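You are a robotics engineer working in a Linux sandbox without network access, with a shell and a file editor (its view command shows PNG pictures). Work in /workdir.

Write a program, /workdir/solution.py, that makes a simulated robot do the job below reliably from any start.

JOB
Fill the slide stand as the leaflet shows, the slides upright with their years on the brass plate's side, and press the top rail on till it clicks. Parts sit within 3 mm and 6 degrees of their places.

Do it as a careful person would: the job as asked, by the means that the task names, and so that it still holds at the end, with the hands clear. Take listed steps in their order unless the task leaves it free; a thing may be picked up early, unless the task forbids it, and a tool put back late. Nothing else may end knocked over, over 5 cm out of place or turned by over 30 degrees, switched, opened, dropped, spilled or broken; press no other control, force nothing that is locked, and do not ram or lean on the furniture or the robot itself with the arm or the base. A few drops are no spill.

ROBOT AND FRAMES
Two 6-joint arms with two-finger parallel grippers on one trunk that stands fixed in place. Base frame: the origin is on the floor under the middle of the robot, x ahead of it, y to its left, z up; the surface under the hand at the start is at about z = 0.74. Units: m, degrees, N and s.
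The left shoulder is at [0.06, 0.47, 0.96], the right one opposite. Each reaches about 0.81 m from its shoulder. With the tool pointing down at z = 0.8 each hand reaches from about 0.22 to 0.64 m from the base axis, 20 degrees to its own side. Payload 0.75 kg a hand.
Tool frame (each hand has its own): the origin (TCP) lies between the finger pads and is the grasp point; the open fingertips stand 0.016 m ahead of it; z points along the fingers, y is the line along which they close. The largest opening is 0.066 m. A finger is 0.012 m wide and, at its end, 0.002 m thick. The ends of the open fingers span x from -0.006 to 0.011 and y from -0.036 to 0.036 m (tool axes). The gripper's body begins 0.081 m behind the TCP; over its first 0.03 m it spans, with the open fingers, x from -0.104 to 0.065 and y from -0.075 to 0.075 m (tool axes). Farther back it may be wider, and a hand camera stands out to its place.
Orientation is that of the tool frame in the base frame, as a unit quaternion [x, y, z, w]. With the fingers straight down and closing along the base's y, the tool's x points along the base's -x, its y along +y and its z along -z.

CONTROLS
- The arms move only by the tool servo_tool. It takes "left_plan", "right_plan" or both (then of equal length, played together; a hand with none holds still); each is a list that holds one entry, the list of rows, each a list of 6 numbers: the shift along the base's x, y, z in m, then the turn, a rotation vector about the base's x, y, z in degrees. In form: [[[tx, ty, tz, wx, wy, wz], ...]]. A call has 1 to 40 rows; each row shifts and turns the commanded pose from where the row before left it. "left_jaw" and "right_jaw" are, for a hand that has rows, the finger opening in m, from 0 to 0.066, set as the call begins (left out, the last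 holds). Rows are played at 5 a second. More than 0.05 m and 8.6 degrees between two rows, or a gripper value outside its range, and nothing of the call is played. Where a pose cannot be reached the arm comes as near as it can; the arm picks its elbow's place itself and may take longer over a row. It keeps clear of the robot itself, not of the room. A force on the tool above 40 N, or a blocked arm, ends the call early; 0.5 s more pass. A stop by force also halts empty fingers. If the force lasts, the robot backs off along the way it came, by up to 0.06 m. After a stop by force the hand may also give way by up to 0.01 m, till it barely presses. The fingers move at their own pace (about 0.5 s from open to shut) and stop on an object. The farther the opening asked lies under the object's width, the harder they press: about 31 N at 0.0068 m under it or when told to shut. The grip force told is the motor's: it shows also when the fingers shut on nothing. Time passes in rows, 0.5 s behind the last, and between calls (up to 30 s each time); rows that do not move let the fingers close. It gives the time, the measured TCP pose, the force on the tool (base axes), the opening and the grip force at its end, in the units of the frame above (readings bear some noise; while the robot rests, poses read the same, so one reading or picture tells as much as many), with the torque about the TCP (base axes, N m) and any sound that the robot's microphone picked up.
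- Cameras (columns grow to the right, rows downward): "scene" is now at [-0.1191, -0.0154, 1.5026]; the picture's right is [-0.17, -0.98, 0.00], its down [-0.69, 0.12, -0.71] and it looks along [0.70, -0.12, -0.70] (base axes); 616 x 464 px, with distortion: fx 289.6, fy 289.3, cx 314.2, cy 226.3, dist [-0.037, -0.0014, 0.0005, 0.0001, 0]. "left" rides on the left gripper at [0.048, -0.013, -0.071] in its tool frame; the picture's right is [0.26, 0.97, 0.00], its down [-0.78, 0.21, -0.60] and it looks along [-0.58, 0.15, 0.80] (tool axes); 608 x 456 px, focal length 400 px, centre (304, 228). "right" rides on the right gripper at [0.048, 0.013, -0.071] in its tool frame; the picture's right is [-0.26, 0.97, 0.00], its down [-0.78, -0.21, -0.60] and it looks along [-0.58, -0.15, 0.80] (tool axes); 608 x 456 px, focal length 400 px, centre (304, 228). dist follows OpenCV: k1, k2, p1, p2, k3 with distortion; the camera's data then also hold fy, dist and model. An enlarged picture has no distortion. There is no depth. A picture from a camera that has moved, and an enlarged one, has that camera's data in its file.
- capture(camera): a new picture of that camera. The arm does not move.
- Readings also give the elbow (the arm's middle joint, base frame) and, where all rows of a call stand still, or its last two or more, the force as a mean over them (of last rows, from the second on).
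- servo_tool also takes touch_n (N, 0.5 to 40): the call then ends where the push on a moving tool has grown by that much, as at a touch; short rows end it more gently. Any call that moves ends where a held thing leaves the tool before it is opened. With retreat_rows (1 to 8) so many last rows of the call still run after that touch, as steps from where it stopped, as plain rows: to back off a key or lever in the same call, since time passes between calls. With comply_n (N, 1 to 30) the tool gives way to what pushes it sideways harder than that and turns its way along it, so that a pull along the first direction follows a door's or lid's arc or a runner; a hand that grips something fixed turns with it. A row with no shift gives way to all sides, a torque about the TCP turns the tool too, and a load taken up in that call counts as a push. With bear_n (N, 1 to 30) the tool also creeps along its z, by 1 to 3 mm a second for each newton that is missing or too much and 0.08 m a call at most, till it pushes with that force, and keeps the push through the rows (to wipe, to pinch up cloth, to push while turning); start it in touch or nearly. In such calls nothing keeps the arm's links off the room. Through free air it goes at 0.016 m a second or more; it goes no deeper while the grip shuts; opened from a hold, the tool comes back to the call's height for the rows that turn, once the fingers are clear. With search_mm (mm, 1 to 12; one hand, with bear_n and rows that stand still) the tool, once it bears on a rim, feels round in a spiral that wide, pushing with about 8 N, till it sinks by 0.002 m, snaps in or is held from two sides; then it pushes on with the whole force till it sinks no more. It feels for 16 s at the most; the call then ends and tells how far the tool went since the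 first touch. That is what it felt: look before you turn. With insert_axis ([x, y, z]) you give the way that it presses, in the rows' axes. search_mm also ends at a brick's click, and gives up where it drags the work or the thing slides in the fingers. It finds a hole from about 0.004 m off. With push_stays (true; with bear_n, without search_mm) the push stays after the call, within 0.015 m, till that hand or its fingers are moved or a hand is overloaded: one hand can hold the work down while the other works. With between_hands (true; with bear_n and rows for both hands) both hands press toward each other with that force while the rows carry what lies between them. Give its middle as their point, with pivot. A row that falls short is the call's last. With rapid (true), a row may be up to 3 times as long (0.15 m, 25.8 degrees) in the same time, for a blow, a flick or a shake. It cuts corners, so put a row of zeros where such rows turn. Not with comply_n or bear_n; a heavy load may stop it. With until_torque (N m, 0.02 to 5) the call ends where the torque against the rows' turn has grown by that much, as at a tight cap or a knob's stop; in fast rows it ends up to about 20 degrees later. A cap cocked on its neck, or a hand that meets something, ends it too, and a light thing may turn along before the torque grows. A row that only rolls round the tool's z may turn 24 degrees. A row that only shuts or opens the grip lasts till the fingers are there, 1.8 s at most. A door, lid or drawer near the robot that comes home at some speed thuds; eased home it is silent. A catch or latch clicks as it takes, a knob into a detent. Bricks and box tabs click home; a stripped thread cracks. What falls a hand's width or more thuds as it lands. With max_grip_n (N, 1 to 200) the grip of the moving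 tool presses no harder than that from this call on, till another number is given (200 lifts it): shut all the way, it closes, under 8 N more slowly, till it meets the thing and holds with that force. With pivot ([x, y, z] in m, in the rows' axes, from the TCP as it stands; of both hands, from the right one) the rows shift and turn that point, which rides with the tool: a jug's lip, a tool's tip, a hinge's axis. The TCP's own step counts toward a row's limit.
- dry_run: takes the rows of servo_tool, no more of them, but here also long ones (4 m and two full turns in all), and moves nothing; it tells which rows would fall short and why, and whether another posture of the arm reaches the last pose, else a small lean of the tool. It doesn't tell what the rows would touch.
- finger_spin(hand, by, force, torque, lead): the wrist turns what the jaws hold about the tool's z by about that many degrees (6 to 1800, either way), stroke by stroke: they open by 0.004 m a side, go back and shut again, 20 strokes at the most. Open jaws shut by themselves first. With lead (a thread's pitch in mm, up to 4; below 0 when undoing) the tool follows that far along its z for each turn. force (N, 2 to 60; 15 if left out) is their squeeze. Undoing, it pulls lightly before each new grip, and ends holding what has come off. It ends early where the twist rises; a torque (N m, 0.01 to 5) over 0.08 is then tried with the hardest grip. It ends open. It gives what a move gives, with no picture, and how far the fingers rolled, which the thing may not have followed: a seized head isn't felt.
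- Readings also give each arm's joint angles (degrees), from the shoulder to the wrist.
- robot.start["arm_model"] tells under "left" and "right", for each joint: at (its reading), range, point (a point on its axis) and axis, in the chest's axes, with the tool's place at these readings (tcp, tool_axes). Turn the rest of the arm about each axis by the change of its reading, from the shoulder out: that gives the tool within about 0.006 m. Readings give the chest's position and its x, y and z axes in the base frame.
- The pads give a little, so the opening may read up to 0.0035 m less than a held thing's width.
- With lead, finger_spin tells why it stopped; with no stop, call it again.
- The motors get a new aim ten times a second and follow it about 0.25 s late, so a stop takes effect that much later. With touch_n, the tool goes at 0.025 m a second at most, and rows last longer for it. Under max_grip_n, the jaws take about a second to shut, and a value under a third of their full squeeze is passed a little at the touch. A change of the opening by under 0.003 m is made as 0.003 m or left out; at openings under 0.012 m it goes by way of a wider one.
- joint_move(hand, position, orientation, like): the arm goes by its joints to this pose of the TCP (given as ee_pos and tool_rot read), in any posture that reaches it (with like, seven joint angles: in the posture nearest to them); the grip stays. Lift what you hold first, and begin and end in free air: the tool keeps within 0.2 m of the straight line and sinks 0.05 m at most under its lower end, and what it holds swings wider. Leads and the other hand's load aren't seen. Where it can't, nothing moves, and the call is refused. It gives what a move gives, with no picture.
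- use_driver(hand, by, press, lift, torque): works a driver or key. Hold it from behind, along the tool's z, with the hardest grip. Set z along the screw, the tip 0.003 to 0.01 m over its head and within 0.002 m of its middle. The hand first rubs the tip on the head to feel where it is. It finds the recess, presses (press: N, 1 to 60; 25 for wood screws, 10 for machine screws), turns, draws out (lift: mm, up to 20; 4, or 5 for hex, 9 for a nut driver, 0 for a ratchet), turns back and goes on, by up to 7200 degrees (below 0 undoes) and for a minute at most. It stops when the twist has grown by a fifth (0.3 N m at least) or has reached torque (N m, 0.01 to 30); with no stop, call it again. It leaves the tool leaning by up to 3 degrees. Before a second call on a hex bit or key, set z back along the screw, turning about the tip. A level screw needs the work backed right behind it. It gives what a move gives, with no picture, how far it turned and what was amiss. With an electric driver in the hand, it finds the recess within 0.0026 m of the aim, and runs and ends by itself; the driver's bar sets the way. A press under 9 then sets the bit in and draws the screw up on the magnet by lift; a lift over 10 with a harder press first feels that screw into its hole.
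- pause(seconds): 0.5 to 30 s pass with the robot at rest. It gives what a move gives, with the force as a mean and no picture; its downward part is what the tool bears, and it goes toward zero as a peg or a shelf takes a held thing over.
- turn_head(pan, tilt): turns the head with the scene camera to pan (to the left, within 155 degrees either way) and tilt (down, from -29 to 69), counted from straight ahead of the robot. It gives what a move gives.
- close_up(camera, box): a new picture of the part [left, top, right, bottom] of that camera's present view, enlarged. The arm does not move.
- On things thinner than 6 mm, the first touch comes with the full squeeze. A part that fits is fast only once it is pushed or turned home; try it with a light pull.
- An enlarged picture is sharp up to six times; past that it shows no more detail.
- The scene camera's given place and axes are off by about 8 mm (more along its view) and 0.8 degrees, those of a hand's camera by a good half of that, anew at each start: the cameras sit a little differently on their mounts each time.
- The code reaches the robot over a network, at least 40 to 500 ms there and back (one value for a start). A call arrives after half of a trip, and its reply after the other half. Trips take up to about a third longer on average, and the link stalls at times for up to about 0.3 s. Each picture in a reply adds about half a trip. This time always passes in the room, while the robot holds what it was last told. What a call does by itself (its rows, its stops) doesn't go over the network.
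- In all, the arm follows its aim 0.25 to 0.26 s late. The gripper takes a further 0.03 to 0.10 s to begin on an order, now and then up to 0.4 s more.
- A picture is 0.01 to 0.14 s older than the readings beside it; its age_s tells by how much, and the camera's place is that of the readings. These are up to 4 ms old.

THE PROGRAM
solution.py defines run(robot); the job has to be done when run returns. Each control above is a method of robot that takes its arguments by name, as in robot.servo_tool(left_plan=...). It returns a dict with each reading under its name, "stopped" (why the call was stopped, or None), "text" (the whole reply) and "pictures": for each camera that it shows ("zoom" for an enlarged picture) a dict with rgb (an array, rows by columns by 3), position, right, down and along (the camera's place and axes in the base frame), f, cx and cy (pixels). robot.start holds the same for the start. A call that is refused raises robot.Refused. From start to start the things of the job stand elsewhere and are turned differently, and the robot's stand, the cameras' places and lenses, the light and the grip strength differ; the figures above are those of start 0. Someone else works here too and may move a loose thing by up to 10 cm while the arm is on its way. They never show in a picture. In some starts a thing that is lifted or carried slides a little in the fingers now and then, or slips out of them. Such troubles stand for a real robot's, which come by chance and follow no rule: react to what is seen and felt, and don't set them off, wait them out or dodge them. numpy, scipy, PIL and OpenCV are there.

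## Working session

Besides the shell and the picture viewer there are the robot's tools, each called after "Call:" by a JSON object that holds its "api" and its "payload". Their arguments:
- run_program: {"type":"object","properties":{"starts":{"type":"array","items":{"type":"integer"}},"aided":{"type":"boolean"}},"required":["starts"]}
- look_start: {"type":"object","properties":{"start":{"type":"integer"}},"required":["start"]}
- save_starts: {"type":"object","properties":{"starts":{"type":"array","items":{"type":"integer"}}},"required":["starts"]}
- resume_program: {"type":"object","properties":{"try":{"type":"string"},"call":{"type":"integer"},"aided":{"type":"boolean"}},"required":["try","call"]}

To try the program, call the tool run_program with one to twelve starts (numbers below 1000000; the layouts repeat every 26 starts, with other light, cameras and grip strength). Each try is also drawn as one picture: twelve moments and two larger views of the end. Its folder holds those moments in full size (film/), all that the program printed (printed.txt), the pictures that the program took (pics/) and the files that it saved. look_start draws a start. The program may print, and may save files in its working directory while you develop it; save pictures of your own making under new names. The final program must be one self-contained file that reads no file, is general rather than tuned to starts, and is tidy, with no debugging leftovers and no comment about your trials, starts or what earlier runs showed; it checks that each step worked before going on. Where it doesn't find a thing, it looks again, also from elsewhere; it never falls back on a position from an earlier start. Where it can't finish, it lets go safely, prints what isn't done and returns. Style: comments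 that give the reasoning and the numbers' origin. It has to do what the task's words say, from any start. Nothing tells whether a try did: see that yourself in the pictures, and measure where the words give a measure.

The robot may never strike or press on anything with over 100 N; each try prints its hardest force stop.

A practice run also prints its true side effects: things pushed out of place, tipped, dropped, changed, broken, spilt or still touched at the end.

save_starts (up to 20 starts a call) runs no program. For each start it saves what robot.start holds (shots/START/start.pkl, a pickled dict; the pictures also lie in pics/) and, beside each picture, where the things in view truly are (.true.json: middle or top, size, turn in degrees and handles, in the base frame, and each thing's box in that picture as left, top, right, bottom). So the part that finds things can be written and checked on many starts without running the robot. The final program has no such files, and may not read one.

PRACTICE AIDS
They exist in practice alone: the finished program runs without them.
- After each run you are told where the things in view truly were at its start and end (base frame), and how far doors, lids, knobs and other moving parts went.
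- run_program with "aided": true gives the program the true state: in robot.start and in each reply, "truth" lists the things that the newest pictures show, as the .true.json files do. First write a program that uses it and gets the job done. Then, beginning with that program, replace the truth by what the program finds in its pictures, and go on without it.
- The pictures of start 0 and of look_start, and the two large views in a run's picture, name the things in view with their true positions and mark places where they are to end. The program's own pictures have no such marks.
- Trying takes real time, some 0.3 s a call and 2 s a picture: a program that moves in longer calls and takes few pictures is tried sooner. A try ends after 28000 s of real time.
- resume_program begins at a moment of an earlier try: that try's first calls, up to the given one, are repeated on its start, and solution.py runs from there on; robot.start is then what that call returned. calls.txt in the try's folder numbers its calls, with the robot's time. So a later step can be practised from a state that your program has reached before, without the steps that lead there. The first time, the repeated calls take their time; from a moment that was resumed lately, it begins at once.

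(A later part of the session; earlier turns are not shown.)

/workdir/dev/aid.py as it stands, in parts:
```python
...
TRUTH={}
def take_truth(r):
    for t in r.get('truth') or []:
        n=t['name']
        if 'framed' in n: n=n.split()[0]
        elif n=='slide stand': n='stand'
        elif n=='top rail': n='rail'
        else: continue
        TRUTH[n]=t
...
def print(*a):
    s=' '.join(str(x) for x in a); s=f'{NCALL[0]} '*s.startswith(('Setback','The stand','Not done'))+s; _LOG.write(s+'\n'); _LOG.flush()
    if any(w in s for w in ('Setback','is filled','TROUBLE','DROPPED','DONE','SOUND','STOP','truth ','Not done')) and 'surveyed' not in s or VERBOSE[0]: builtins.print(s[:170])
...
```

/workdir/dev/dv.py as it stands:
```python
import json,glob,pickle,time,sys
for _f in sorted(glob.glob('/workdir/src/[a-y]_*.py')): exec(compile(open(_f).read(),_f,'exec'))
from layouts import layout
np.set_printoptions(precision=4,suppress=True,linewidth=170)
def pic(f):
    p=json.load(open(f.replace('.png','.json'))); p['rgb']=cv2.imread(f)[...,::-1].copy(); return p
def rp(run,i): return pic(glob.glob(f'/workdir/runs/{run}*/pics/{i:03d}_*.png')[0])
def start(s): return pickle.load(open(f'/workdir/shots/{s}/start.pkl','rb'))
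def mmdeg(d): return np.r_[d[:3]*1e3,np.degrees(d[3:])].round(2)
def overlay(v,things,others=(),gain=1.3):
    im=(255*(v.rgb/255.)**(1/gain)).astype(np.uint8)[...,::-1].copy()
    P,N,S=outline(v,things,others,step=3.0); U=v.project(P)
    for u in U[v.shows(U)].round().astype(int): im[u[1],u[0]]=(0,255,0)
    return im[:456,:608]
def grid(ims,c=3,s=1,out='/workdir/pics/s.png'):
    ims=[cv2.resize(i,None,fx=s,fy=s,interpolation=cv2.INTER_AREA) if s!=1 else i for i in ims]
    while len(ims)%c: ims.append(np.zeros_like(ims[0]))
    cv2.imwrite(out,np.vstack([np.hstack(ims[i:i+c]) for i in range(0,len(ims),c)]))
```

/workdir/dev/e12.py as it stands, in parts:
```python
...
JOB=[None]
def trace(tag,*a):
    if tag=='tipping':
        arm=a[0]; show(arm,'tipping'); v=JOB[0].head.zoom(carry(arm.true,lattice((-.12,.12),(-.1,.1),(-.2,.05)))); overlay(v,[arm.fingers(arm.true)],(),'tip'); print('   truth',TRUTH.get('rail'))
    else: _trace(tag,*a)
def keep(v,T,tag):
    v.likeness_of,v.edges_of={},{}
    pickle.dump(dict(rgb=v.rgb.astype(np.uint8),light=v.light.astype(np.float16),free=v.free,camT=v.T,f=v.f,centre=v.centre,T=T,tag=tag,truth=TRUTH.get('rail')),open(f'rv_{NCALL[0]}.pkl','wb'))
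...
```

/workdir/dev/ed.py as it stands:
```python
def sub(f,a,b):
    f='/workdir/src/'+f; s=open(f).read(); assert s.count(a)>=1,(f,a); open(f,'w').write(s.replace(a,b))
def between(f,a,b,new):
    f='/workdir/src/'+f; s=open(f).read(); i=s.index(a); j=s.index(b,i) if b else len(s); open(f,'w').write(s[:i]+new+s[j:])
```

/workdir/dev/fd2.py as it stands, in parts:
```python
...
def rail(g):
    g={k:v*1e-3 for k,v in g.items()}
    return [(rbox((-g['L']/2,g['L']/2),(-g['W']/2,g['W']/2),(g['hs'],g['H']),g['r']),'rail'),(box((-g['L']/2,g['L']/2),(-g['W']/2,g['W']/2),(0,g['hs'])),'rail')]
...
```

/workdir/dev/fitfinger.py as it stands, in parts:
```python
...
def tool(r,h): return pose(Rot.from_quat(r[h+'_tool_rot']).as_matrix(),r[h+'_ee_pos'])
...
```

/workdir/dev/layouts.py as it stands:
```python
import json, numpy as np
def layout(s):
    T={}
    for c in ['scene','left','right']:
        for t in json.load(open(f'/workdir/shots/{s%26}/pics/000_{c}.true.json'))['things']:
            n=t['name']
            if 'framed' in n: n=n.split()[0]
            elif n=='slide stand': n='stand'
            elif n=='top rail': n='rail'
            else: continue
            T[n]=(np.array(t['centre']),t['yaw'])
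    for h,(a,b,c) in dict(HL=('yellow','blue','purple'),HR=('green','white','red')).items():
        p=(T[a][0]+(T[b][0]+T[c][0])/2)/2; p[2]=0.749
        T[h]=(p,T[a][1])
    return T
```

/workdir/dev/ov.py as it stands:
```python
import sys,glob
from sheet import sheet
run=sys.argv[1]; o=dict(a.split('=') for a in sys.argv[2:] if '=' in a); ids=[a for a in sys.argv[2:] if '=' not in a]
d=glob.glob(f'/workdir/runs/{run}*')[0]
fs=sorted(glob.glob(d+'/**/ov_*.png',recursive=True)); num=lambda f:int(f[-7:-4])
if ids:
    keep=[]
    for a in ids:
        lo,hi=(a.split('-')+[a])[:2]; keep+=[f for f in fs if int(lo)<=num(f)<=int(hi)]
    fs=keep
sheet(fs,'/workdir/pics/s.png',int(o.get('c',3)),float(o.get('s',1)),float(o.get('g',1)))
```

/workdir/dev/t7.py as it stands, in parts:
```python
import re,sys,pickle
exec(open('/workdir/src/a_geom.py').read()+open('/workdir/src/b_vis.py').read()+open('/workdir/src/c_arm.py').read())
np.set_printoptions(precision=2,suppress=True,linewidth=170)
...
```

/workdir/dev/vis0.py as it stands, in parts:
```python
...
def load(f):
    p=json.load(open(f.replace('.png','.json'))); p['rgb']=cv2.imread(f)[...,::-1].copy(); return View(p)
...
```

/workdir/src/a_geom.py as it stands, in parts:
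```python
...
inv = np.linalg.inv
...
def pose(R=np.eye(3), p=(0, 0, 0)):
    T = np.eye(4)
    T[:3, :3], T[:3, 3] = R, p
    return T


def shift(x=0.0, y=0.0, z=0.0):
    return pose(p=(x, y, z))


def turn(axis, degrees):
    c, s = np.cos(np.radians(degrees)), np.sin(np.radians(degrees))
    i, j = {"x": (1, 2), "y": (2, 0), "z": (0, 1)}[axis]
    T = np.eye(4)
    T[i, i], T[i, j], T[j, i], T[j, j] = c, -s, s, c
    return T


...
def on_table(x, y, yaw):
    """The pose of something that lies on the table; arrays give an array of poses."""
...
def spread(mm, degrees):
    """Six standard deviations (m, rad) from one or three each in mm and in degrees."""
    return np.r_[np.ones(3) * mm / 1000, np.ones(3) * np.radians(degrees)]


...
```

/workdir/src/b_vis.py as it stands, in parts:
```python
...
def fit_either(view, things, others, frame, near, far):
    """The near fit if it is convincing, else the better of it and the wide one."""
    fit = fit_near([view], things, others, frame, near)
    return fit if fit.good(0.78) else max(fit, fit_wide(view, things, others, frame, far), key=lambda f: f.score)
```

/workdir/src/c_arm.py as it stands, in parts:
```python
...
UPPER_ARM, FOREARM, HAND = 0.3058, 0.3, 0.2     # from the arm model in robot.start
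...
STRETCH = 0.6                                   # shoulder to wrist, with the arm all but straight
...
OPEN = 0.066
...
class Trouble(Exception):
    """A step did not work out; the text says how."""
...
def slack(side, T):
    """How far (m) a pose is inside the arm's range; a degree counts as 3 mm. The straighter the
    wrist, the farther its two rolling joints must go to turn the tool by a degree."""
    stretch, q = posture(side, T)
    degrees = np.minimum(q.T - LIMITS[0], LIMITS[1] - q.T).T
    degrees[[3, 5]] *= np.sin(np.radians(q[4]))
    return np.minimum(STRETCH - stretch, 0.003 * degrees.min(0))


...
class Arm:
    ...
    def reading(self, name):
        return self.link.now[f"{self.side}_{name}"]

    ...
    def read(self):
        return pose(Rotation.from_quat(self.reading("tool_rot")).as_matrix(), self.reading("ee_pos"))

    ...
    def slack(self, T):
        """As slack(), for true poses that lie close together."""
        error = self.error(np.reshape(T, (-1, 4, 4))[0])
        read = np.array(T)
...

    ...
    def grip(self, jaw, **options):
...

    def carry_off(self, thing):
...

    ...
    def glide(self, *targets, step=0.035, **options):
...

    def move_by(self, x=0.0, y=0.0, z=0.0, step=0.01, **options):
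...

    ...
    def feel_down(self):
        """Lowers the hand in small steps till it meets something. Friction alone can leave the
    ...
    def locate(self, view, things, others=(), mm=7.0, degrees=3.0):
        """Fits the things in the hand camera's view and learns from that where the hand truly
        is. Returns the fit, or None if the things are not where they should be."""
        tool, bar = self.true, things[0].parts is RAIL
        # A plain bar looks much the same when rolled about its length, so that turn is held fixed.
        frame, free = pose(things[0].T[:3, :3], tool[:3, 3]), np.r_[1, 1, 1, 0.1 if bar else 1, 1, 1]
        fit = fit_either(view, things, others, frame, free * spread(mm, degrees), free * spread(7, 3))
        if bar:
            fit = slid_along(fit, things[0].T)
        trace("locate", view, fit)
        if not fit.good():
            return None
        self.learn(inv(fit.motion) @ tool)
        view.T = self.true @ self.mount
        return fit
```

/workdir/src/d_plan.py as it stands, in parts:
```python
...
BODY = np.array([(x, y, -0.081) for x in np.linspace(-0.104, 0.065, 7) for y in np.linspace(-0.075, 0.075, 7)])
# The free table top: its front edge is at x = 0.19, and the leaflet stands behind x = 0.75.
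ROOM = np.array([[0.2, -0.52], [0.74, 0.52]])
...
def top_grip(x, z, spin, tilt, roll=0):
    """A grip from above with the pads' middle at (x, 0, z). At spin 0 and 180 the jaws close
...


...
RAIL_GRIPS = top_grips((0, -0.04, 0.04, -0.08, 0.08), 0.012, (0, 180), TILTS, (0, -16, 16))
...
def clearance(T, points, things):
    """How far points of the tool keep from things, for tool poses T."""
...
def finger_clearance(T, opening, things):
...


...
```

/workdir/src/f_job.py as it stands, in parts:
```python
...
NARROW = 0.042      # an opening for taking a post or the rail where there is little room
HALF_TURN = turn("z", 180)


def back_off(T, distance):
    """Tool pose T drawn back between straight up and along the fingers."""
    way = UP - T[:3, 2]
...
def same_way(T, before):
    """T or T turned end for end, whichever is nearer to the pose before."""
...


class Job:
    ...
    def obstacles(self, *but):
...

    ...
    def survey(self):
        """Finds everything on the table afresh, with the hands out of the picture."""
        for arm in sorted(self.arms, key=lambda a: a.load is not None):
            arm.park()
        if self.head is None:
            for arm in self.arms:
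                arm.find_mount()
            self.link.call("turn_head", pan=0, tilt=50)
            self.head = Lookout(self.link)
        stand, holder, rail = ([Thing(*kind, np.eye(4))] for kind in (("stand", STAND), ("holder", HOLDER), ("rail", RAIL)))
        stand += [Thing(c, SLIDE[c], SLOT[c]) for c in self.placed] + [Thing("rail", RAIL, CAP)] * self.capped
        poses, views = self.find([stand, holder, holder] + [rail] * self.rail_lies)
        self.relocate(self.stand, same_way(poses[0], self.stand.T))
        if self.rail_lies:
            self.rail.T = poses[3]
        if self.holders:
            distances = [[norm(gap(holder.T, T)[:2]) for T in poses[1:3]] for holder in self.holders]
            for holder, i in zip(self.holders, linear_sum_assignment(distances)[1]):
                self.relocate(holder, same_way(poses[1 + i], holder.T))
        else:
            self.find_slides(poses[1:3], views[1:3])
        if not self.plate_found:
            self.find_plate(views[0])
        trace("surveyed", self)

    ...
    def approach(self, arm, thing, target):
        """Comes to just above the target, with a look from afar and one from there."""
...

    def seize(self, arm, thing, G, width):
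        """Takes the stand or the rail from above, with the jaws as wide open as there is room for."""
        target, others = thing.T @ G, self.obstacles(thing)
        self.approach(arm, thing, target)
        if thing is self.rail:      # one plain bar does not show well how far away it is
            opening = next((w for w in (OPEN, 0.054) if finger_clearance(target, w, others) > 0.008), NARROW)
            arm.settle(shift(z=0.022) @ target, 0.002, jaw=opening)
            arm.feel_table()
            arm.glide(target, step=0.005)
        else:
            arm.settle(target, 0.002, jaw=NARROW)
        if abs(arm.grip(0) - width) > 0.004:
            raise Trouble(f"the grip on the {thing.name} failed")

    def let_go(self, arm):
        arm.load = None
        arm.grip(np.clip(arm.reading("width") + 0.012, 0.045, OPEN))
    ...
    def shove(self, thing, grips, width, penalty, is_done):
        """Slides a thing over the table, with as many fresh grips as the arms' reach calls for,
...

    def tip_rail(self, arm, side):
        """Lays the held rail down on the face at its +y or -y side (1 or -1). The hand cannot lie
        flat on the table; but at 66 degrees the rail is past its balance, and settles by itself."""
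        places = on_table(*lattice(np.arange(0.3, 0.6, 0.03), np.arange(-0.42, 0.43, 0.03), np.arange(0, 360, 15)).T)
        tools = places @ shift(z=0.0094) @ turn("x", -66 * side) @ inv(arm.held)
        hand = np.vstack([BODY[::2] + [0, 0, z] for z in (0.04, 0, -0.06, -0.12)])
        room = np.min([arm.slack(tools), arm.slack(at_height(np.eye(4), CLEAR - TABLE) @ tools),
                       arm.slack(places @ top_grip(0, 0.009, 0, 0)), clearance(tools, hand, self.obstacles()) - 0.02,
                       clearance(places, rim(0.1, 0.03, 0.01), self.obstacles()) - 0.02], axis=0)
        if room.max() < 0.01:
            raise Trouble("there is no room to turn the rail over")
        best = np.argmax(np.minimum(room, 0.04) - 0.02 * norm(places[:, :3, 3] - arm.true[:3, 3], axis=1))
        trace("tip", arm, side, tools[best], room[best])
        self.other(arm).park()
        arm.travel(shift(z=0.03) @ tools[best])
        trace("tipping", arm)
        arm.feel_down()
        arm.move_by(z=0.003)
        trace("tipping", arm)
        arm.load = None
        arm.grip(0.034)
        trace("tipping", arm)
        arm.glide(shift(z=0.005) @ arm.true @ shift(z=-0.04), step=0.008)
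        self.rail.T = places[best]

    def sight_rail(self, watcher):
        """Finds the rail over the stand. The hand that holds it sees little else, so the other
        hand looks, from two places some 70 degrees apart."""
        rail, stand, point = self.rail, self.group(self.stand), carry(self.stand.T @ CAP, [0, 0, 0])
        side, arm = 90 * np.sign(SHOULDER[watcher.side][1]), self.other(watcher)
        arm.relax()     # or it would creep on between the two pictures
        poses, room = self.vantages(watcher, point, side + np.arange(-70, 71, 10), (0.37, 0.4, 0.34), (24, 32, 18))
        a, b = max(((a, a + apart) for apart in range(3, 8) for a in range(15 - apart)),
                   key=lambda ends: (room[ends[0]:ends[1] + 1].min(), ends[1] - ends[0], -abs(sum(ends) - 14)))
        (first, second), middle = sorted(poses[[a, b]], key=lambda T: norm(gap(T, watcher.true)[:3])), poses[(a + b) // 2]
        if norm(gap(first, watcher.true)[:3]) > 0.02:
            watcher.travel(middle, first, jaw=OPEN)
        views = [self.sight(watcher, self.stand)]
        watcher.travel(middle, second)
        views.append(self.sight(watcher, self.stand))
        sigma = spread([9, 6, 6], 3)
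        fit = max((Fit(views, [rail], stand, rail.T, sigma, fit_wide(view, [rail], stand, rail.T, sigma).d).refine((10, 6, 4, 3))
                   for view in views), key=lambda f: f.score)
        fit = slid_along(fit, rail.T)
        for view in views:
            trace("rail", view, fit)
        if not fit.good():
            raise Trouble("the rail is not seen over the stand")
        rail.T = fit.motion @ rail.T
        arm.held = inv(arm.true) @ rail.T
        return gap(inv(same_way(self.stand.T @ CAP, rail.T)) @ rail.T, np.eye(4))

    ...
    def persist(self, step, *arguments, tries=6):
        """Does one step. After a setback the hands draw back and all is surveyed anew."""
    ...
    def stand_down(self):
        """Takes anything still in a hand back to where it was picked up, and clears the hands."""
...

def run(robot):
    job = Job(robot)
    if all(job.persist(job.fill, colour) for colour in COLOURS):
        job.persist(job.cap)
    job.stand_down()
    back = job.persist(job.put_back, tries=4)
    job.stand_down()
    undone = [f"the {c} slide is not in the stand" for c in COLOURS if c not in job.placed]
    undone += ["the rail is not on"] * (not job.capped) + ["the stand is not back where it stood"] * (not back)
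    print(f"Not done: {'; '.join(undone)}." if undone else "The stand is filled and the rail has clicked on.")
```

View /workdir/runs/024_start5/film.png

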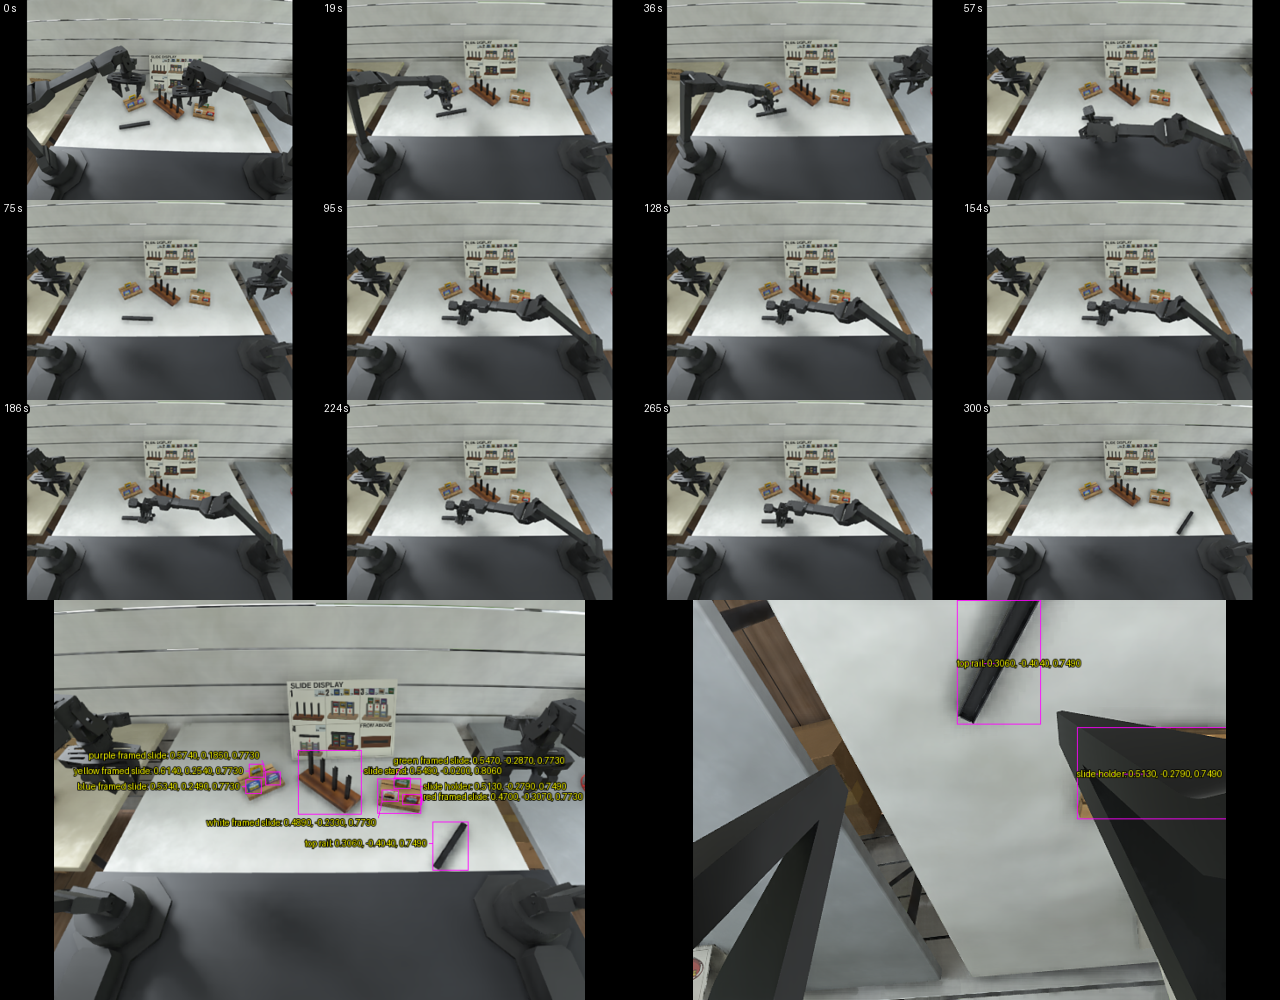

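```bash
cd /workdir/dev; grep -v "survey " ../runs/024_start5/log.txt | cut -c1-200 | sed -n 70,100p; python3 ov.py 024_start5 10 11 16 17 18 53 c=3 s=0.8; sed -n '/^--- 163 /,/^--- 164 /p;/^--- 170 /,/^--- 171 /p' ../runs/024_start5/texts.txt | grep -v "^left\|chest\|head"
```

```text
162 tip right 1 (array([ 0.256, -0.083,  0.753]), array([ 0.93,  0.03, -0.37])) 0.044
163 Setback: the right arm fell short of its aim.
168 surveyed stand [ 0.557 -0.022] 47 holder [ 0.523 -0.281] -104 holder [0.588 0.233] -58 | truth stand [ 0.549 -0.02 ] 46 rail [ 0.272 -0.437] -4
   truth {'name': 'top rail', 'centre': [0.272, -0.437, 1.037], 'size': [0.2, 0.021, 0.019], 'yaw': -4.0, 'tilt': 29, 'foot_top_z': [0.98, 1.094]}
vantage 1.0 [-0.0502 -0.1017  0.01   -0.1242  0.01  ]
   SOUND 170 heard: thud
   STOP 170 stopped in row 26 (right hand): the arm was blocked (arm near the robot's body); the commanded pose is now the measured one
170 Setback: the right arm was stopped: stopped in row 26 (right hand): the arm was blocked (arm near the robot's body); the commanded pose is now the measured one.
   truth {'name': 'top rail', 'centre': [0.306, -0.404, 0.749], 'size': [0.2, 0.021, 0.019], 'yaw': -42.0, 'tilt': 180, 'foot_top_z': [0.74, 0.759]}
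DONE
--- 163 servo_tool {'right_plan': 25}
time_s: 270.5
right_ee_pos: [0.2443, -0.0649, 0.8761]
right_tool_rot: [-0.502, 0.666, -0.342, 0.433]
right_force: [-0.8, -0.2, 3.8]
right_wrist_torque: [-0.15, -0.19, -0.28]
right_width: 0.0202
right_finger_force: 30.1
right_joint angles: [90.0, 32.7, 0.0, 106.2, -73.5, 73.7, 61.5]
right_elbow: [0.0599, -0.2581, 1.1799]
right hand out of reach, approached as far as the arm can: row 22 (row 22: the arm would meet the robot's body; short by 0.018 m and 0.0 degrees)
right joints allow a turn about the tool's z of: [110.0, -20.0]
stops so far: 6, the hardest at 46 N
--- 164 servo_tool {'right_plan': 23}
--- 170 servo_tool {'right_plan': 26, 'right_jaw': 0.066}
time_s: 284.5
right_ee_pos: [0.1955, 0.1286, 0.8467]
right_tool_rot: [-0.13, 0.975, 0.039, 0.174]
right_force: [0.6, -4.8, -5.4]
right_wrist_torque: [0.31, -0.02, 0.05]
right_width: 0.0658
right_finger_force: 0.0
right_joint angles: [83.1, 56.0, 0.0, 42.5, -19.1, 72.7, 72.2]
right_elbow: [0.0941, -0.19, 1.0779]
right hand out of reach, approached as far as the arm can: row 26 (row 26: the arm would meet the robot's body; short by 0.018 m and 0.0 degrees)
right joints allow a turn about the tool's z of: [100.0, -240.0]
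heard: thud
stops so far: 7, the hardest at 46 N
stopped in row 26 (right hand): the arm was blocked (arm near the robot's body); the commanded pose is now the measured one
--- 171 servo_tool {'right_plan': 22}
```

View /workdir/pics/s.png

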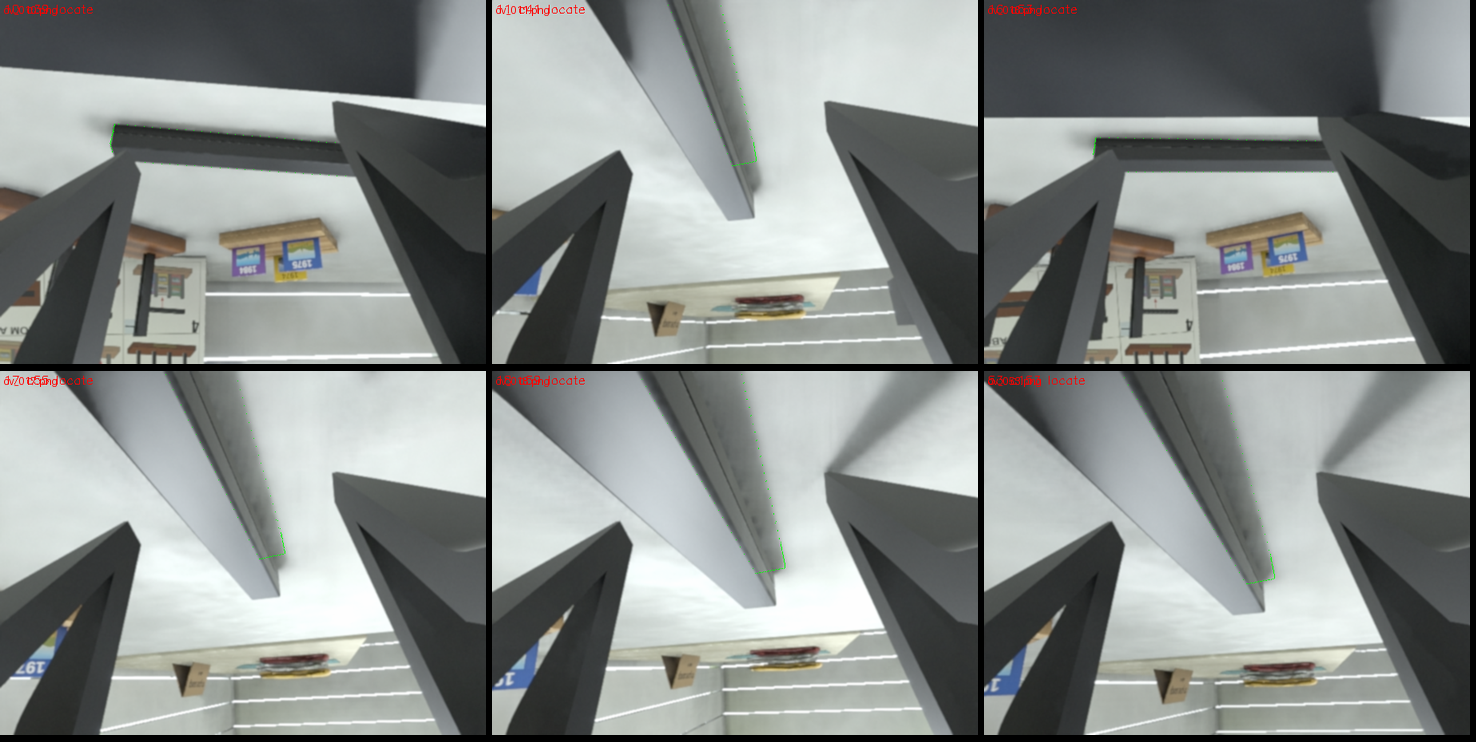

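```bash
cd /workdir/dev; cat > t26.py <<'E'
exec(open('dv.py').read())
rows=[]
for d in sorted(glob.glob('/workdir/runs/02[23]_*')):
    fs=sorted(glob.glob(d+'/state_*.pkl'),key=lambda f:int(f.split('_')[-1][:-4]))
    if len(fs)<6: continue
    st=pickle.load(open(fs[5],'rb'))
    out=d[-12:]
    for a in st['arms']:
        E=np.array([mmdeg(e) for w,e in a['errors']]); Z=np.array([w[2,3] for w,e in a['errors']])
        if len(E): out+=f" | {a['side'][0]} mean {E.mean(0).round(1)} sd {E.std(0).round(1)}"; rows.append(E)
    print(out)
A=np.vstack(rows); print(A.mean(0),A.std(0),np.percentile(A,[1,99],axis=0))
E
python3 t26.py
```

```text
022_start109 | l mean [ 8.1  5.9 -0.2  2.4 -1.3 -2.2] sd [1.1 1.5 1.1 0.4 0.7 0.5] | r mean [ 6.   6.  -8.9 -5.7 -4.   4.4] sd [7.1 7.6 8.6 1.5 1.  1.2]
022_start111 | l mean [-7.1 -4.1  2.5 -1.5  0.8  4. ] sd [1.6 2.  2.8 1.2 0.8 0.6] | r mean [ -6.1 -14.8   0.9   0.8   4.3   0.1] sd [1.7 1.8 1.  1.3 0.6 0.8]
022_start112 | l mean [ 7.5  3.4  1.4 -2.5  3.4  5.7] sd [1.2 2.  2.7 0.9 0.6 0.5] | r mean [ 7.6 -3.4 -2.4 -3.8 -2.   0.6] sd [3.5 4.9 5.3 0.4 0.8 0.9]
022_start113 | l mean [-0.1  0.   3.7 -1.3  2.1  0.4] sd [1.4 2.1 2.9 0.3 1.  0.7] | r mean [-0.7 -6.5  0.7 -3.9 -1.7  0.7] sd [2.  1.  1.2 0.3 0.7 1. ]
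022_start114 | l mean [-3.4  3.3  1.2 -0.2 -0.2  1.8] sd [1.2 0.3 0.9 0.3 0.4 0.1] | r mean [-3.1  6.5  0.3  1.2 -0.2  0.7] sd [1.  6.2 1.1 0.3 0.6 0.3]
022_start115 | l mean [14.4  3.8  3.1 -1.7  1.1 -0. ] sd [3.  2.6 1.8 0.8 1.  0.5] | r mean [16.7  9.   1.5  0.  -3.8  4.5] sd [1.8 1.  0.9 1.  0.4 0.7]
022_start116 | l mean [ 5.9 13.6  1.5  0.7  1.3  2.6] sd [1.6 0.5 1.3 0.8 0.2 0.2] | r mean [ 5.1  8.6  0.6 -0.1  0.2  0.2] sd [0.7 0.5 0.8 0.2 0.3 0.1]
/022_start21 | l mean [15.  -5.   0.9  0.  -0.4 -2.2] sd [2.1 3.8 1.5 0.3 1.7 0.2] | r mean [11.5  0.9  4.6  2.9  0.2  0.6] sd [1.4 0.9 3.7 0.4 0.7 0.4]
023_start117 | l mean [ 3.6  0.6  1.2 -1.5 -1.1  3.4] sd [0.8 1.6 1.  0.4 0.5 0.2] | r mean [ 6.2 -2.8  0.9  0.7  1.1  1.1] sd [3.9 2.9 2.9 1.  0.9 1. ]
023_start118 | l mean [-7.2  5.8  0.4 -1.4 -0.6  3.8] sd [1.8 2.2 1.  1.7 1.3 1.3] | r mean [-1.8 12.7  1.3  1.   1.6  0.5] sd [6.5 5.2 2.3 0.8 0.9 0.5]
023_start119 | l mean [ 7.3 -4.3  1.2 -1.   0.4  0.4] sd [1.4 1.  0.6 0.3 0.3 0.2] | r mean [ 6.1 -9.7  4.3  2.1  2.6 -2.7] sd [4.  2.9 3.  0.6 1.  0.6]
023_start120 | l mean [-12.2   3.5   3.8  -1.3   1.7  -0.6] sd [2.  1.4 2.5 0.3 0.5 0.4] | r mean [-11.2  -2.2   1.3  -1.4   0.3  -1.1] sd [1.3 0.4 0.6 0.4 0.3 0.3]
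023_start121 | l mean [-2.2  4.9  4.1 -1.4  2.1  0.6] sd [1.7 1.4 2.  0.3 0.4 0.7] | r mean [ 0.9 -4.9  2.1 -0.2  2.9  2.3] sd [1.3 3.  2.  0.9 0.6 0.5]
023_start122 | l mean [-5.3  6.5  8.  -4.2  2.2  4.8] sd [2.4 4.3 3.2 0.9 1.7 0.5] | r mean [-0.3 11.8 -0.3 -1.5 -3.2  5.6] sd [0.9 1.6 1.  0.7 0.5 0.5]
023_start123 | l mean [ 1.9  0.2 -0.3  0.5  1.6 -0.7] sd [1.6 0.8 1.4 0.3 0.6 0.4] | r mean [-0.5 -8.   1.3 -0.3  1.  -3.3] sd [1.1 1.  1.3 0.5 0.4 0.3]
023_start124 | l mean [-2.  -5.8  0.7  0.3 -0.7 -0.1] sd [0.6 0.9 0.6 0.2 0.2 0.1] | r mean [  0.5 -10.1   1.4  -1.    1.6  -0.7] sd [1.1 2.3 2.1 0.5 0.6 0.7]
023_start125 | l mean [-32.5   4.    0.6  -0.2  -0.7  -1.9] sd [3.9 1.3 0.8 0.3 0.3 0.1] | r mean [-34.6   8.2   5.6   2.6   0.5   0.9] sd [2.6 1.1 4.8 0.3 0.5 0.3]
023_start126 | l mean [19.5 16.5 -0.4  1.3  1.2  0.5] sd [2.5 1.5 1.3 0.2 0.4 0.8] | r mean [16.9  6.2  0.4 -0.2  1.2  0.3] sd [0.9 1.9 1.2 0.6 0.7 0.4]
023_start127 | l mean [-7.6 14.1  0.   0.9  1.3 -1.7] sd [3.2 0.8 1.  0.2 0.3 0.4] | r mean [-7.8 13.3 -0.8  0.5 -2.3  1.2] sd [2.5 2.  1.4 0.5 0.2 0.2]
023_start128 | l mean [ 12.3 -18.3  -0.5   4.7  -3.3  -7. ] sd [3.4 3.4 2.7 0.7 0.9 0.8] | r mean [  8.  -11.4  -0.3  -2.5  -2.5   2.1] sd [2.8 1.6 2.7 0.9 1.3 0.7]
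[ 1.1273  1.5384  1.171  -0.4402  0.2347  0.7623] [11.2068  8.7     3.693   2.1564  2.107   2.6035] [[-36.5277 -18.0758 -14.4817  -6.1426  -4.5565  -6.993 ]
 [ 20.9952  18.4613  10.8099   4.7565   4.6726   6.2591]]
```

```bash
cd /workdir/dev; grep -l "robot's body" ../runs/*/texts.txt; cat > p.py <<'E'
from ed import *
sub('c_arm.py','''    wrist, the farther its two rolling joints must go to turn the tool by a degree."""''','''    wrist, the farther its two rolling joints must go to turn the tool by a degree. With the
    wrist less than 0.14 m ahead, the arm would meet the trunk."""''')
sub('c_arm.py','''    return np.minimum(STRETCH - stretch, 0.003 * degrees.min(0))''','''    return np.min([STRETCH - stretch, 0.003 * degrees.min(0), T[..., 0, 3] - HAND * T[..., 0, 2] - 0.14], axis=0)''')
between('c_arm.py','''        # A plain bar looks much the same''','''        if bar:''','''        # A plain bar shows neither its roll nor its distance well. Roll and height are therefore
        # held nearly fixed; the height is read to 4 mm, while the head places things to 11 mm.
        frame, free = pose(things[0].T[:3, :3], tool[:3, 3]), np.array([1, 1, 0.4, 0.1, 1, 1]) if bar else 1
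        fit = fit_either(view, things, others, frame, free * spread(mm, degrees), free * spread([11, 11, 5], 3))
''')
between('f_job.py','    def tip_rail(self, arm, side):','    def sight_rail(self, watcher):','''    def right_rail(self):
        """A rail that has fallen may lie on any of its faces. It is tipped over, always towards its
        +y side, till the open one is down."""
        def rooms(P):
            return np.array([np.min([arm.slack(P @ G), arm.slack(P @ TIPPED @ G), finger_clearance(P @ G, OPEN, others),
                                     clearance(P @ TIPPED @ G, HAND_POINTS, others) - 0.02], axis=0) for arm, G in options])

        options = list(itertools.product(self.arms, (top_grip(0, 0.01, spin, 0) for spin in (0, 180))))
        for _ in range(6):
            others = self.obstacles(self.rail)
            self.shove(self.rail, RAIL_GRIPS, 0.019, lambda P: 40 * np.maximum(0.03 - rooms(P).max(0), 0),
                       lambda T: rooms(T[None]).max() > 0.015)
            arm, G = options[rooms(self.rail.T[None]).argmax()]
            view = self.seize(arm, self.rail, G, 0.019)
            if self.lies_right(arm, view):
                return self.let_go(arm)
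            arm.carry_off(self.rail)
            tipped = self.rail.T @ TIPPED @ inv(arm.held)
            arm.glide(shift(z=0.025) @ arm.true, shift(z=0.025) @ tipped, step=0.012)
            trace("tipping", arm)
            arm.feel_down()
            arm.move_by(z=0.003)
            trace("tipping", arm)
            arm.load = None
            arm.grip(0.034)
            trace("tipping", arm)
            arm.glide(shift(z=0.005) @ arm.true @ shift(z=-0.04), step=0.008)
            self.survey()
        raise Trouble("the rail cannot be turned open side down")

''')
sub('f_job.py','''        self.approach(arm, thing, target)
        if thing is self.rail:''','''        view = self.approach(arm, thing, target)
        if thing is self.rail:''')
sub('f_job.py','''            raise Trouble(f"the grip on the {thing.name} failed")

    def let_go''','''            raise Trouble(f"the grip on the {thing.name} failed")
        return view

    def let_go''')
sub('f_job.py','''            self.rail.T = poses[3]''','''            self.rail.T = same_way(poses[3], self.rail.T)''')
sub('f_job.py','''HALF_TURN = turn("z", 180)
''','''HALF_TURN = turn("z", 180)
# The rail on one long edge. The hand cannot lie flat on the table, but from 55 degrees on the rail
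# is past its balance and settles on the next face by itself.
TIPPED = shift(z=0.0094) @ turn("x", -66)
''')
sub('d_plan.py','''# The free table top''','''HAND_POINTS = np.vstack([BODY[::2] + [0, 0, z] for z in (0.04, 0, -0.06, -0.12)])      # up to the wrist
# The free table top''')
E
python3 p.py; python3 - <<'E'
s=open('/workdir/dev/e12.py').read()
s=s[:s.index('def run(robot):')]+'''
COUNT=[0]
def lies_right(job,arm,view):
    keep(view,job.rail.T,'top'); print('   truth',arm.side,'width',arm.reading('width'),TRUTH['rail']['tilt'],TRUTH['rail']['foot_top_z']); COUNT[0]+=1
    return COUNT[0]>4
Job.lies_right=lies_right
_find=Job.find
def find(job,models):
    P,V=_find(job,models)
    if len(P)>3: keep(V[3],P[3],'head')
    return P,V
Job.find=find
def run(robot):
    take_truth(robot.start); job=JOB[0]=Job(robot); job.rail.T=on_table(0,0,90)
    job.persist(job.right_rail,tries=3); job.stand_down(); print('DONE')
'''
s=s.replace("; print('   truth',TRUTH.get('rail'))","; print('tilt',TRUTH['rail']['tilt'],TRUTH['rail']['foot_top_z'])")
open('/workdir/dev/e12.py','w').write(s)
E
cd ..; python3 dev/build.py aid.py e12.py; cd dev; time python3 sim.py | cut -c1-150
```

```text
../runs/024_start5/texts.txt
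0 ok r10 s11 s11 (3,10) way 0.027 (3,10) way 0.037 (3,10) way 0.043 | s11 s5 s7 [ 0.35 -0.04] 170 clip 0.000 cap r lean 0 slack 0.069 watcher [0.032, 
1 ok r5 s13 (3,10) way 0.027 (3,10) way 0.036 (3,10) way 0.042 | s13 [0.36 0.05] 17 clip 0.000 cap l lean 0 slack 0.070 watcher [0.021, 0.07, 0.121] a
2 ok s11 r4 (4,10) way 0.054 (4,10) way 0.062 (4,10) way 0.067 | s11 [0.37 0.1 ] -43 clip 0.000 cap l lean 30 slack 0.028 watcher [0.028, 0.042, 0.138
3 ok s11 r4 (4,10) way 0.038 (4,10) way 0.037 (4,10) way 0.044 | s11 [ 0.35 -0.14] -176 clip 0.000 cap r lean 30 slack 0.081 watcher [0.034, 0.011, 0.
4 ok r9 s12 (3,10) way 0.025 (3,10) way 0.035 (3,10) way 0.042 | s12 [0.39 0.12] -26 clip 0.000 cap l lean 0 slack 0.046 watcher [0.029, 0.018, 0.123]
5 ok r6 s14 (3,10) way 0.027 (3,10) way 0.036 (3,10) way 0.042 | s14 [0.35 0.08] 16 clip 0.000 cap l lean 0 slack 0.099 watcher [0.013, 0.062, 0.114] 
6 ok r4 s14 (3,10) way 0.015 (3,10) way 0.024 (3,10) way 0.031 | s14 [0.38 0.11] -23 clip 0.000 cap l lean 0 slack 0.097 watcher [0.021, 0.031, 0.121]
7 ok r7 s11 s7 (4,11) way 0.027 (4,11) way 0.036 (4,11) way 0.042 | s13 s4 [0.35 0.05] 6 clip 0.002 cap l lean 0 slack 0.078 watcher [0.011, 0.026, 0.
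8 ok r6 s14 (3,10) way 0.038 (3,10) way 0.049 (3,10) way 0.056 | s10 s4 [0.38 0.06] 19 clip 0.000 cap r lean 30 slack 0.049 watcher [0.041, 0.039, 0.1
9 ok r5 s11 s8 (3,10) way 0.012 (3,10) way 0.022 (3,10) way 0.028 | s13 s3 [ 0.37 -0.07] 175 clip 0.000 cap r lean 30 slack 0.121 watcher [0.012, 0.02
10 ok s13 r5 (2,9) way 0.098 (2,9) way 0.106 (2,9) way 0.111 | s13 [ 0.31 -0.01] 83 clip 0.001 cap r lean 20 slack 0.058 watcher [0.029, 0.013, 0.154]
11 ok r10 s11 s3 (5,11) way 0.035 (4,11) way 0.031 (4,11) way 0.037 | s12 [0.34 0.06] -6 clip 0.005 cap l lean 0 slack 0.087 watcher [0.02, 0.031, 0.1
12 ok s6 (2,9) way 0.060 (2,9) way 0.069 (2,9) way 0.074 | s6 [0.3  0.01] 92 clip 0.000 cap r lean 30 slack 0.073 watcher [0.038, 0.012, 0.152] apart 
13 ok s7 (3,10) way 0.022 (3,10) way 0.032 (3,10) way 0.038 | s7 [0.39 0.1 ] -2 clip 0.000 cap l lean 0 slack 0.086 watcher [0.032, 0.026, 0.123] apar
14 ok r6 s13 s11 (4,11) way 0.028 (4,11) way 0.037 (4,11) way 0.043 | s11 s13 [ 0.37 -0.12] -176 clip 0.003 cap r lean 0 slack 0.108 watcher [0.032, 0
15 ok s15 (2,9) way 0.004 (2,9) way 0.014 (2,9) way 0.020 | s15 [ 0.32 -0.  ] 70 clip 0.000 cap r lean 0 slack 0.048 watcher [0.021, 0.027, 0.151] apa
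16 ok s7 (2,9) way 0.030 (2,9) way 0.040 (2,9) way 0.047 | s7 [0.3  0.02] 105 clip 0.000 cap r lean 20 slack 0.097 watcher [0.046, 0.018, 0.152] apart
17 ok r2 s14 s4 (3,9) way 0.031 (3,10) way 0.018 (3,10) way 0.025 | s16 [ 0.34 -0.05] 175 clip 0.000 cap r lean 0 slack 0.081 watcher [0.037, 0.016, 0
18 ok r11 s11 s5 (4,11) way 0.037 (4,11) way 0.047 (4,11) way 0.053 | s11 s5 [ 0.35 -0.06] 162 clip 0.011 cap l lean 20 slack 0.037 watcher [0.013, 0.
19 ok r9 s11 (4,10) way 0.047 (4,11) way 0.030 (4,11) way 0.037 | s11 [ 0.38 -0.12] -154 clip 0.009 cap r lean 10 slack 0.052 watcher [0.021, 0.023, 0
20 ok r4 s13 (4,11) way 0.029 (4,11) way 0.032 (4,11) way 0.038 | s13 [0.36 0.07] -3 clip 0.000 cap l lean 30 slack 0.101 watcher [0.02, 0.018, 0.138]
21 ok s5 r2 r2 (5,11) way 0.029 (5,11) way 0.030 (5,11) way 0.036 | s5 [0.34 0.04] 8 clip 0.001 cap l lean 30 slack 0.084 watcher [0.05, 0.037, 0.16] 
22 ok r8 s13 (4,11) way 0.014 (4,11) way 0.024 (4,11) way 0.031 | s11 s3 [ 0.39 -0.11] -136 clip 0.000 cap r lean 0 slack 0.094 watcher [0.026, 0.025,
23 ok s11 s5 r3 (3,9) way 0.032 (3,9) way 0.042 (3,10) way 0.024 | s11 s5 [ 0.34 -0.05] -179 clip 0.001 cap r lean 20 slack 0.107 watcher [0.039, 0.01
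24 ok r4 s9 (4,10) way 0.038 (3,10) way 0.033 (3,10) way 0.040 | s9 [0.37 0.1 ] -20 clip 0.000 cap l lean 0 slack 0.068 watcher [0.011, 0.04, 0.12] ap
25 ok r3 s7 (5,12) way 0.030 (5,12) way 0.040 (5,12) way 0.046 | s7 [ 0.33 -0.06] 177 clip 0.000 cap l lean 30 slack 0.042 watcher [0.038, 0.034, 0.13
real	1m20.942s
user	2m1.032s
sys	0m2.159s
```

Call:
{"api": "run_program", "payload": {"starts": [5], "aided": true}}

```text
start 5: the program ran to its end; ended at 249 s after 178 calls; force stops 0; side effects: none; picture: runs/025_start5/film.png
truly, at the start (base frame, m): slide stand middle [0.549, -0.02, 0.806], turned 46.0 degrees; red framed slide middle [0.47, -0.307, 0.773], turned -104.0 degrees; yellow framed slide middle [0.614, 0.254, 0.773], turned -58.0 degrees; blue framed slide middle [0.534, 0.249, 0.773], turned -58.0 degrees; green framed slide middle [0.547, -0.287, 0.773], turned -104.0 degrees; white framed slide middle [0.489, -0.233, 0.773], turned -104.0 degrees; purple framed slide middle [0.574, 0.185, 0.773], turned -58.0 degrees; top rail middle [0.383, 0.199, 0.749], turned 103.0 degrees; slide holder middle [0.513, -0.279, 0.749], turned -104.0 degrees; slide holder middle [0.584, 0.235, 0.749], turned -58.0 degrees
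truly, at the end (base frame, m): 
   truth left width 0.0202 1 [0.74, 0.76]
   SOUND 35 heard: thud
   truth left width 0.0202 180 [0.74, 0.76]
   truth left width 0.0198 180 [0.74, 0.759]
   truth left width 0.0202 180 [0.74, 0.76]
   truth left width 0.0198 180 [0.74, 0.759]
DONE
```

```bash
cd /workdir/dev; grep -v "survey [sh]" ../runs/025_start5/log.txt | cut -c1-220 | head -50; python3 ov.py 025_start5 5-8 12 14-17 c=3 s=0.8
```

```text
 11 ov3 survey rail 1.00/103 [  1.1 -13.6 -13.4   0.1   0.   -1. ]
 11 plate 1.0 8.51 -0.0
 11 surveyed stand [ 0.556 -0.021] 47 holder [ 0.523 -0.281] -104 holder [0.587 0.234] -58 rail [0.387 0.196] 103 | truth stand [ 0.549 -0.02 ] 46 rail [0.383 0.199] 103
 13 ov4 locate rail 1.00/51 [-0.7  7.  -0.5  0.   0.8  3.1]
 15 ov5 locate rail 0.93/80 [-2.9 -2.7 -4.8 -0.1  1.   0.2]
 23 felt 6.22
   truth left width 0.0202 1 [0.74, 0.76]
26 tipping t 34.9 true [0.368  0.1912 0.78  ] read-cmd [ 0.7  1.9  4.5  0.2 -0.2  0.3] F [-1.6, 6.8, 5.6] w 0.0202 29.8
tilt 66 [0.762, 0.793]
30 tipping t 38.4 true [0.369  0.1904 0.7793] read-cmd [ 2.3 -0.3  0.7  0.4 -0.8  0.2] F [2.1, -6.0, -3.0] w 0.0202 30.4
tilt 66 [0.761, 0.792]
32 tipping t 40.0 true [0.3687 0.1914 0.779 ] read-cmd [ 2.   0.7  0.4  0.  -0.6  0.7] F [-0.3, -2.6, -2.2] w 0.0342 0.5
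tilt 66 [0.754, 0.785]
   SOUND 35 heard: thud
 40 ov12 survey rail 0.87/103 [ 3.7 -9.6 -5.9  0.1  0.3 -1.2]
 40 surveyed stand [ 0.556 -0.021] 47 holder [ 0.523 -0.281] -104 holder [0.588 0.234] -58 rail [0.402 0.333] 87 | truth stand [ 0.549 -0.02 ] 46 rail [0.398 0.336] 86
 40 shove rail left x 0.003 z-axis [ 0.  0. -1.] y-axis [0. 1. 0.] 5/5 [0.4017 0.3328] 87 -> [0.4017 0.3178] 117
 42 ov13 locate rail 0.77/71 [ 0.4  1.2 -6.9  0.1  1.7 -0.2]
 44 ov14 locate rail 0.92/98 [ 4.4 -0.   1.7 -0.  -1.7  0.2]
 52 felt 6.554
 55 dragged [0.404 0.317] 117
 64 ov18 survey rail 0.97/103 [  3.8 -11.2  -4.9  -0.    0.2   0.5]
 64 surveyed stand [ 0.556 -0.021] 47 holder [ 0.523 -0.281] -104 holder [0.588 0.234] -58 rail [0.401 0.314] 117 | truth stand [ 0.549 -0.02 ] 46 rail [0.398 0.317] 116
 66 ov19 locate rail 0.97/78 [ 3.6 -1.9 -0.4 -0.1  0.7 -0.6]
 69 ov20 locate rail 0.96/96 [ 1.3 -1.2  1.2  0.  -0.3  0.2]
 78 felt 1.29
   truth left width 0.0202 180 [0.74, 0.76]
81 tipping t 112.2 true [0.3819 0.3024 0.7805] read-cmd [ 0.2  1.6  4.7  0.2 -0.1  0.2] F [-4.0, 3.7, 6.0] w 0.0202 30.2
tilt 116 [0.761, 0.792]
86 tipping t 117.0 true [0.3821 0.3024 0.7765] read-cmd [ 2.9 -1.2  2.8  0.2 -1.   0.1] F [1.6, -2.2, 2.9] w 0.0202 29.7
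tilt 115 [0.758, 0.787]
88 tipping t 118.5 true [0.382  0.3025 0.7764] read-cmd [ 2.8 -1.1  2.7  0.1 -0.9  0.3] F [2.2, -1.7, 1.5] w 0.0341 0.1
tilt 180 [0.74, 0.759]
 96 ov27 survey rail 0.98/105 [  0.1 -10.7  -4.3  -0.1   0.1  -0.7]
 96 surveyed stand [ 0.556 -0.021] 47 holder [ 0.523 -0.281] -104 holder [0.588 0.234] -58 rail [0.402 0.304] 119 | truth stand [ 0.549 -0.02 ] 46 rail [0.399 0.307] 119
 98 ov28 locate rail 0.92/74 [ 3.3 -0.1 -3.   0.  -0.3 -0.3]
100 ov29 locate rail 0.95/98 [-0.7 -0.5  1.7 -0.  -0.1  0.1]
108 felt 6.597
   truth left width 0.0198 180 [0.74, 0.759]
112 tipping t 161.8 true [0.3849 0.2994 0.78  ] read-cmd [ 0.6  1.9  4.9 -0.2 -0.4  0.5] F [-3.2, 4.5, 4.9] w 0.0198 30.3
tilt 110 [0.74, 0.811]
116 tipping t 165.4 true [0.3849 0.2989 0.7796] read-cmd [ 2.6 -0.8  2.6  0.2 -1.   0.1] F [4.6, -4.8, -0.9] w 0.0198 30.1
tilt 110 [0.741, 0.809]
118 tipping t 167.0 true [0.3843 0.2996 0.7795] read-cmd [ 2.  -0.1  2.5  0.1 -0.9  0.4] F [4.2, -4.6, -4.0] w 0.0339 0.5
tilt 113 [0.74, 0.798]
127 ov36 survey rail 0.87/102 [-8.2 -9.9 -3.4 -0.2  0.1 -2.5]
127 surveyed stand [ 0.556 -0.021] 47 holder [ 0.523 -0.281] -104 holder [0.588 0.234] -58 rail [0.361 0.289] 158 | truth stand [ 0.549 -0.02 ] 46 rail [0.357 0.292] 157
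129 ov37 locate rail 0.97/79 [ 0.8 -0.3  0.2 -0.1 -0.5 -0. ]
131 ov38 locate rail 0.96/97 [-0.2 -0.9  1.6  0.  -0.2  0.3]
140 felt 0.407
```

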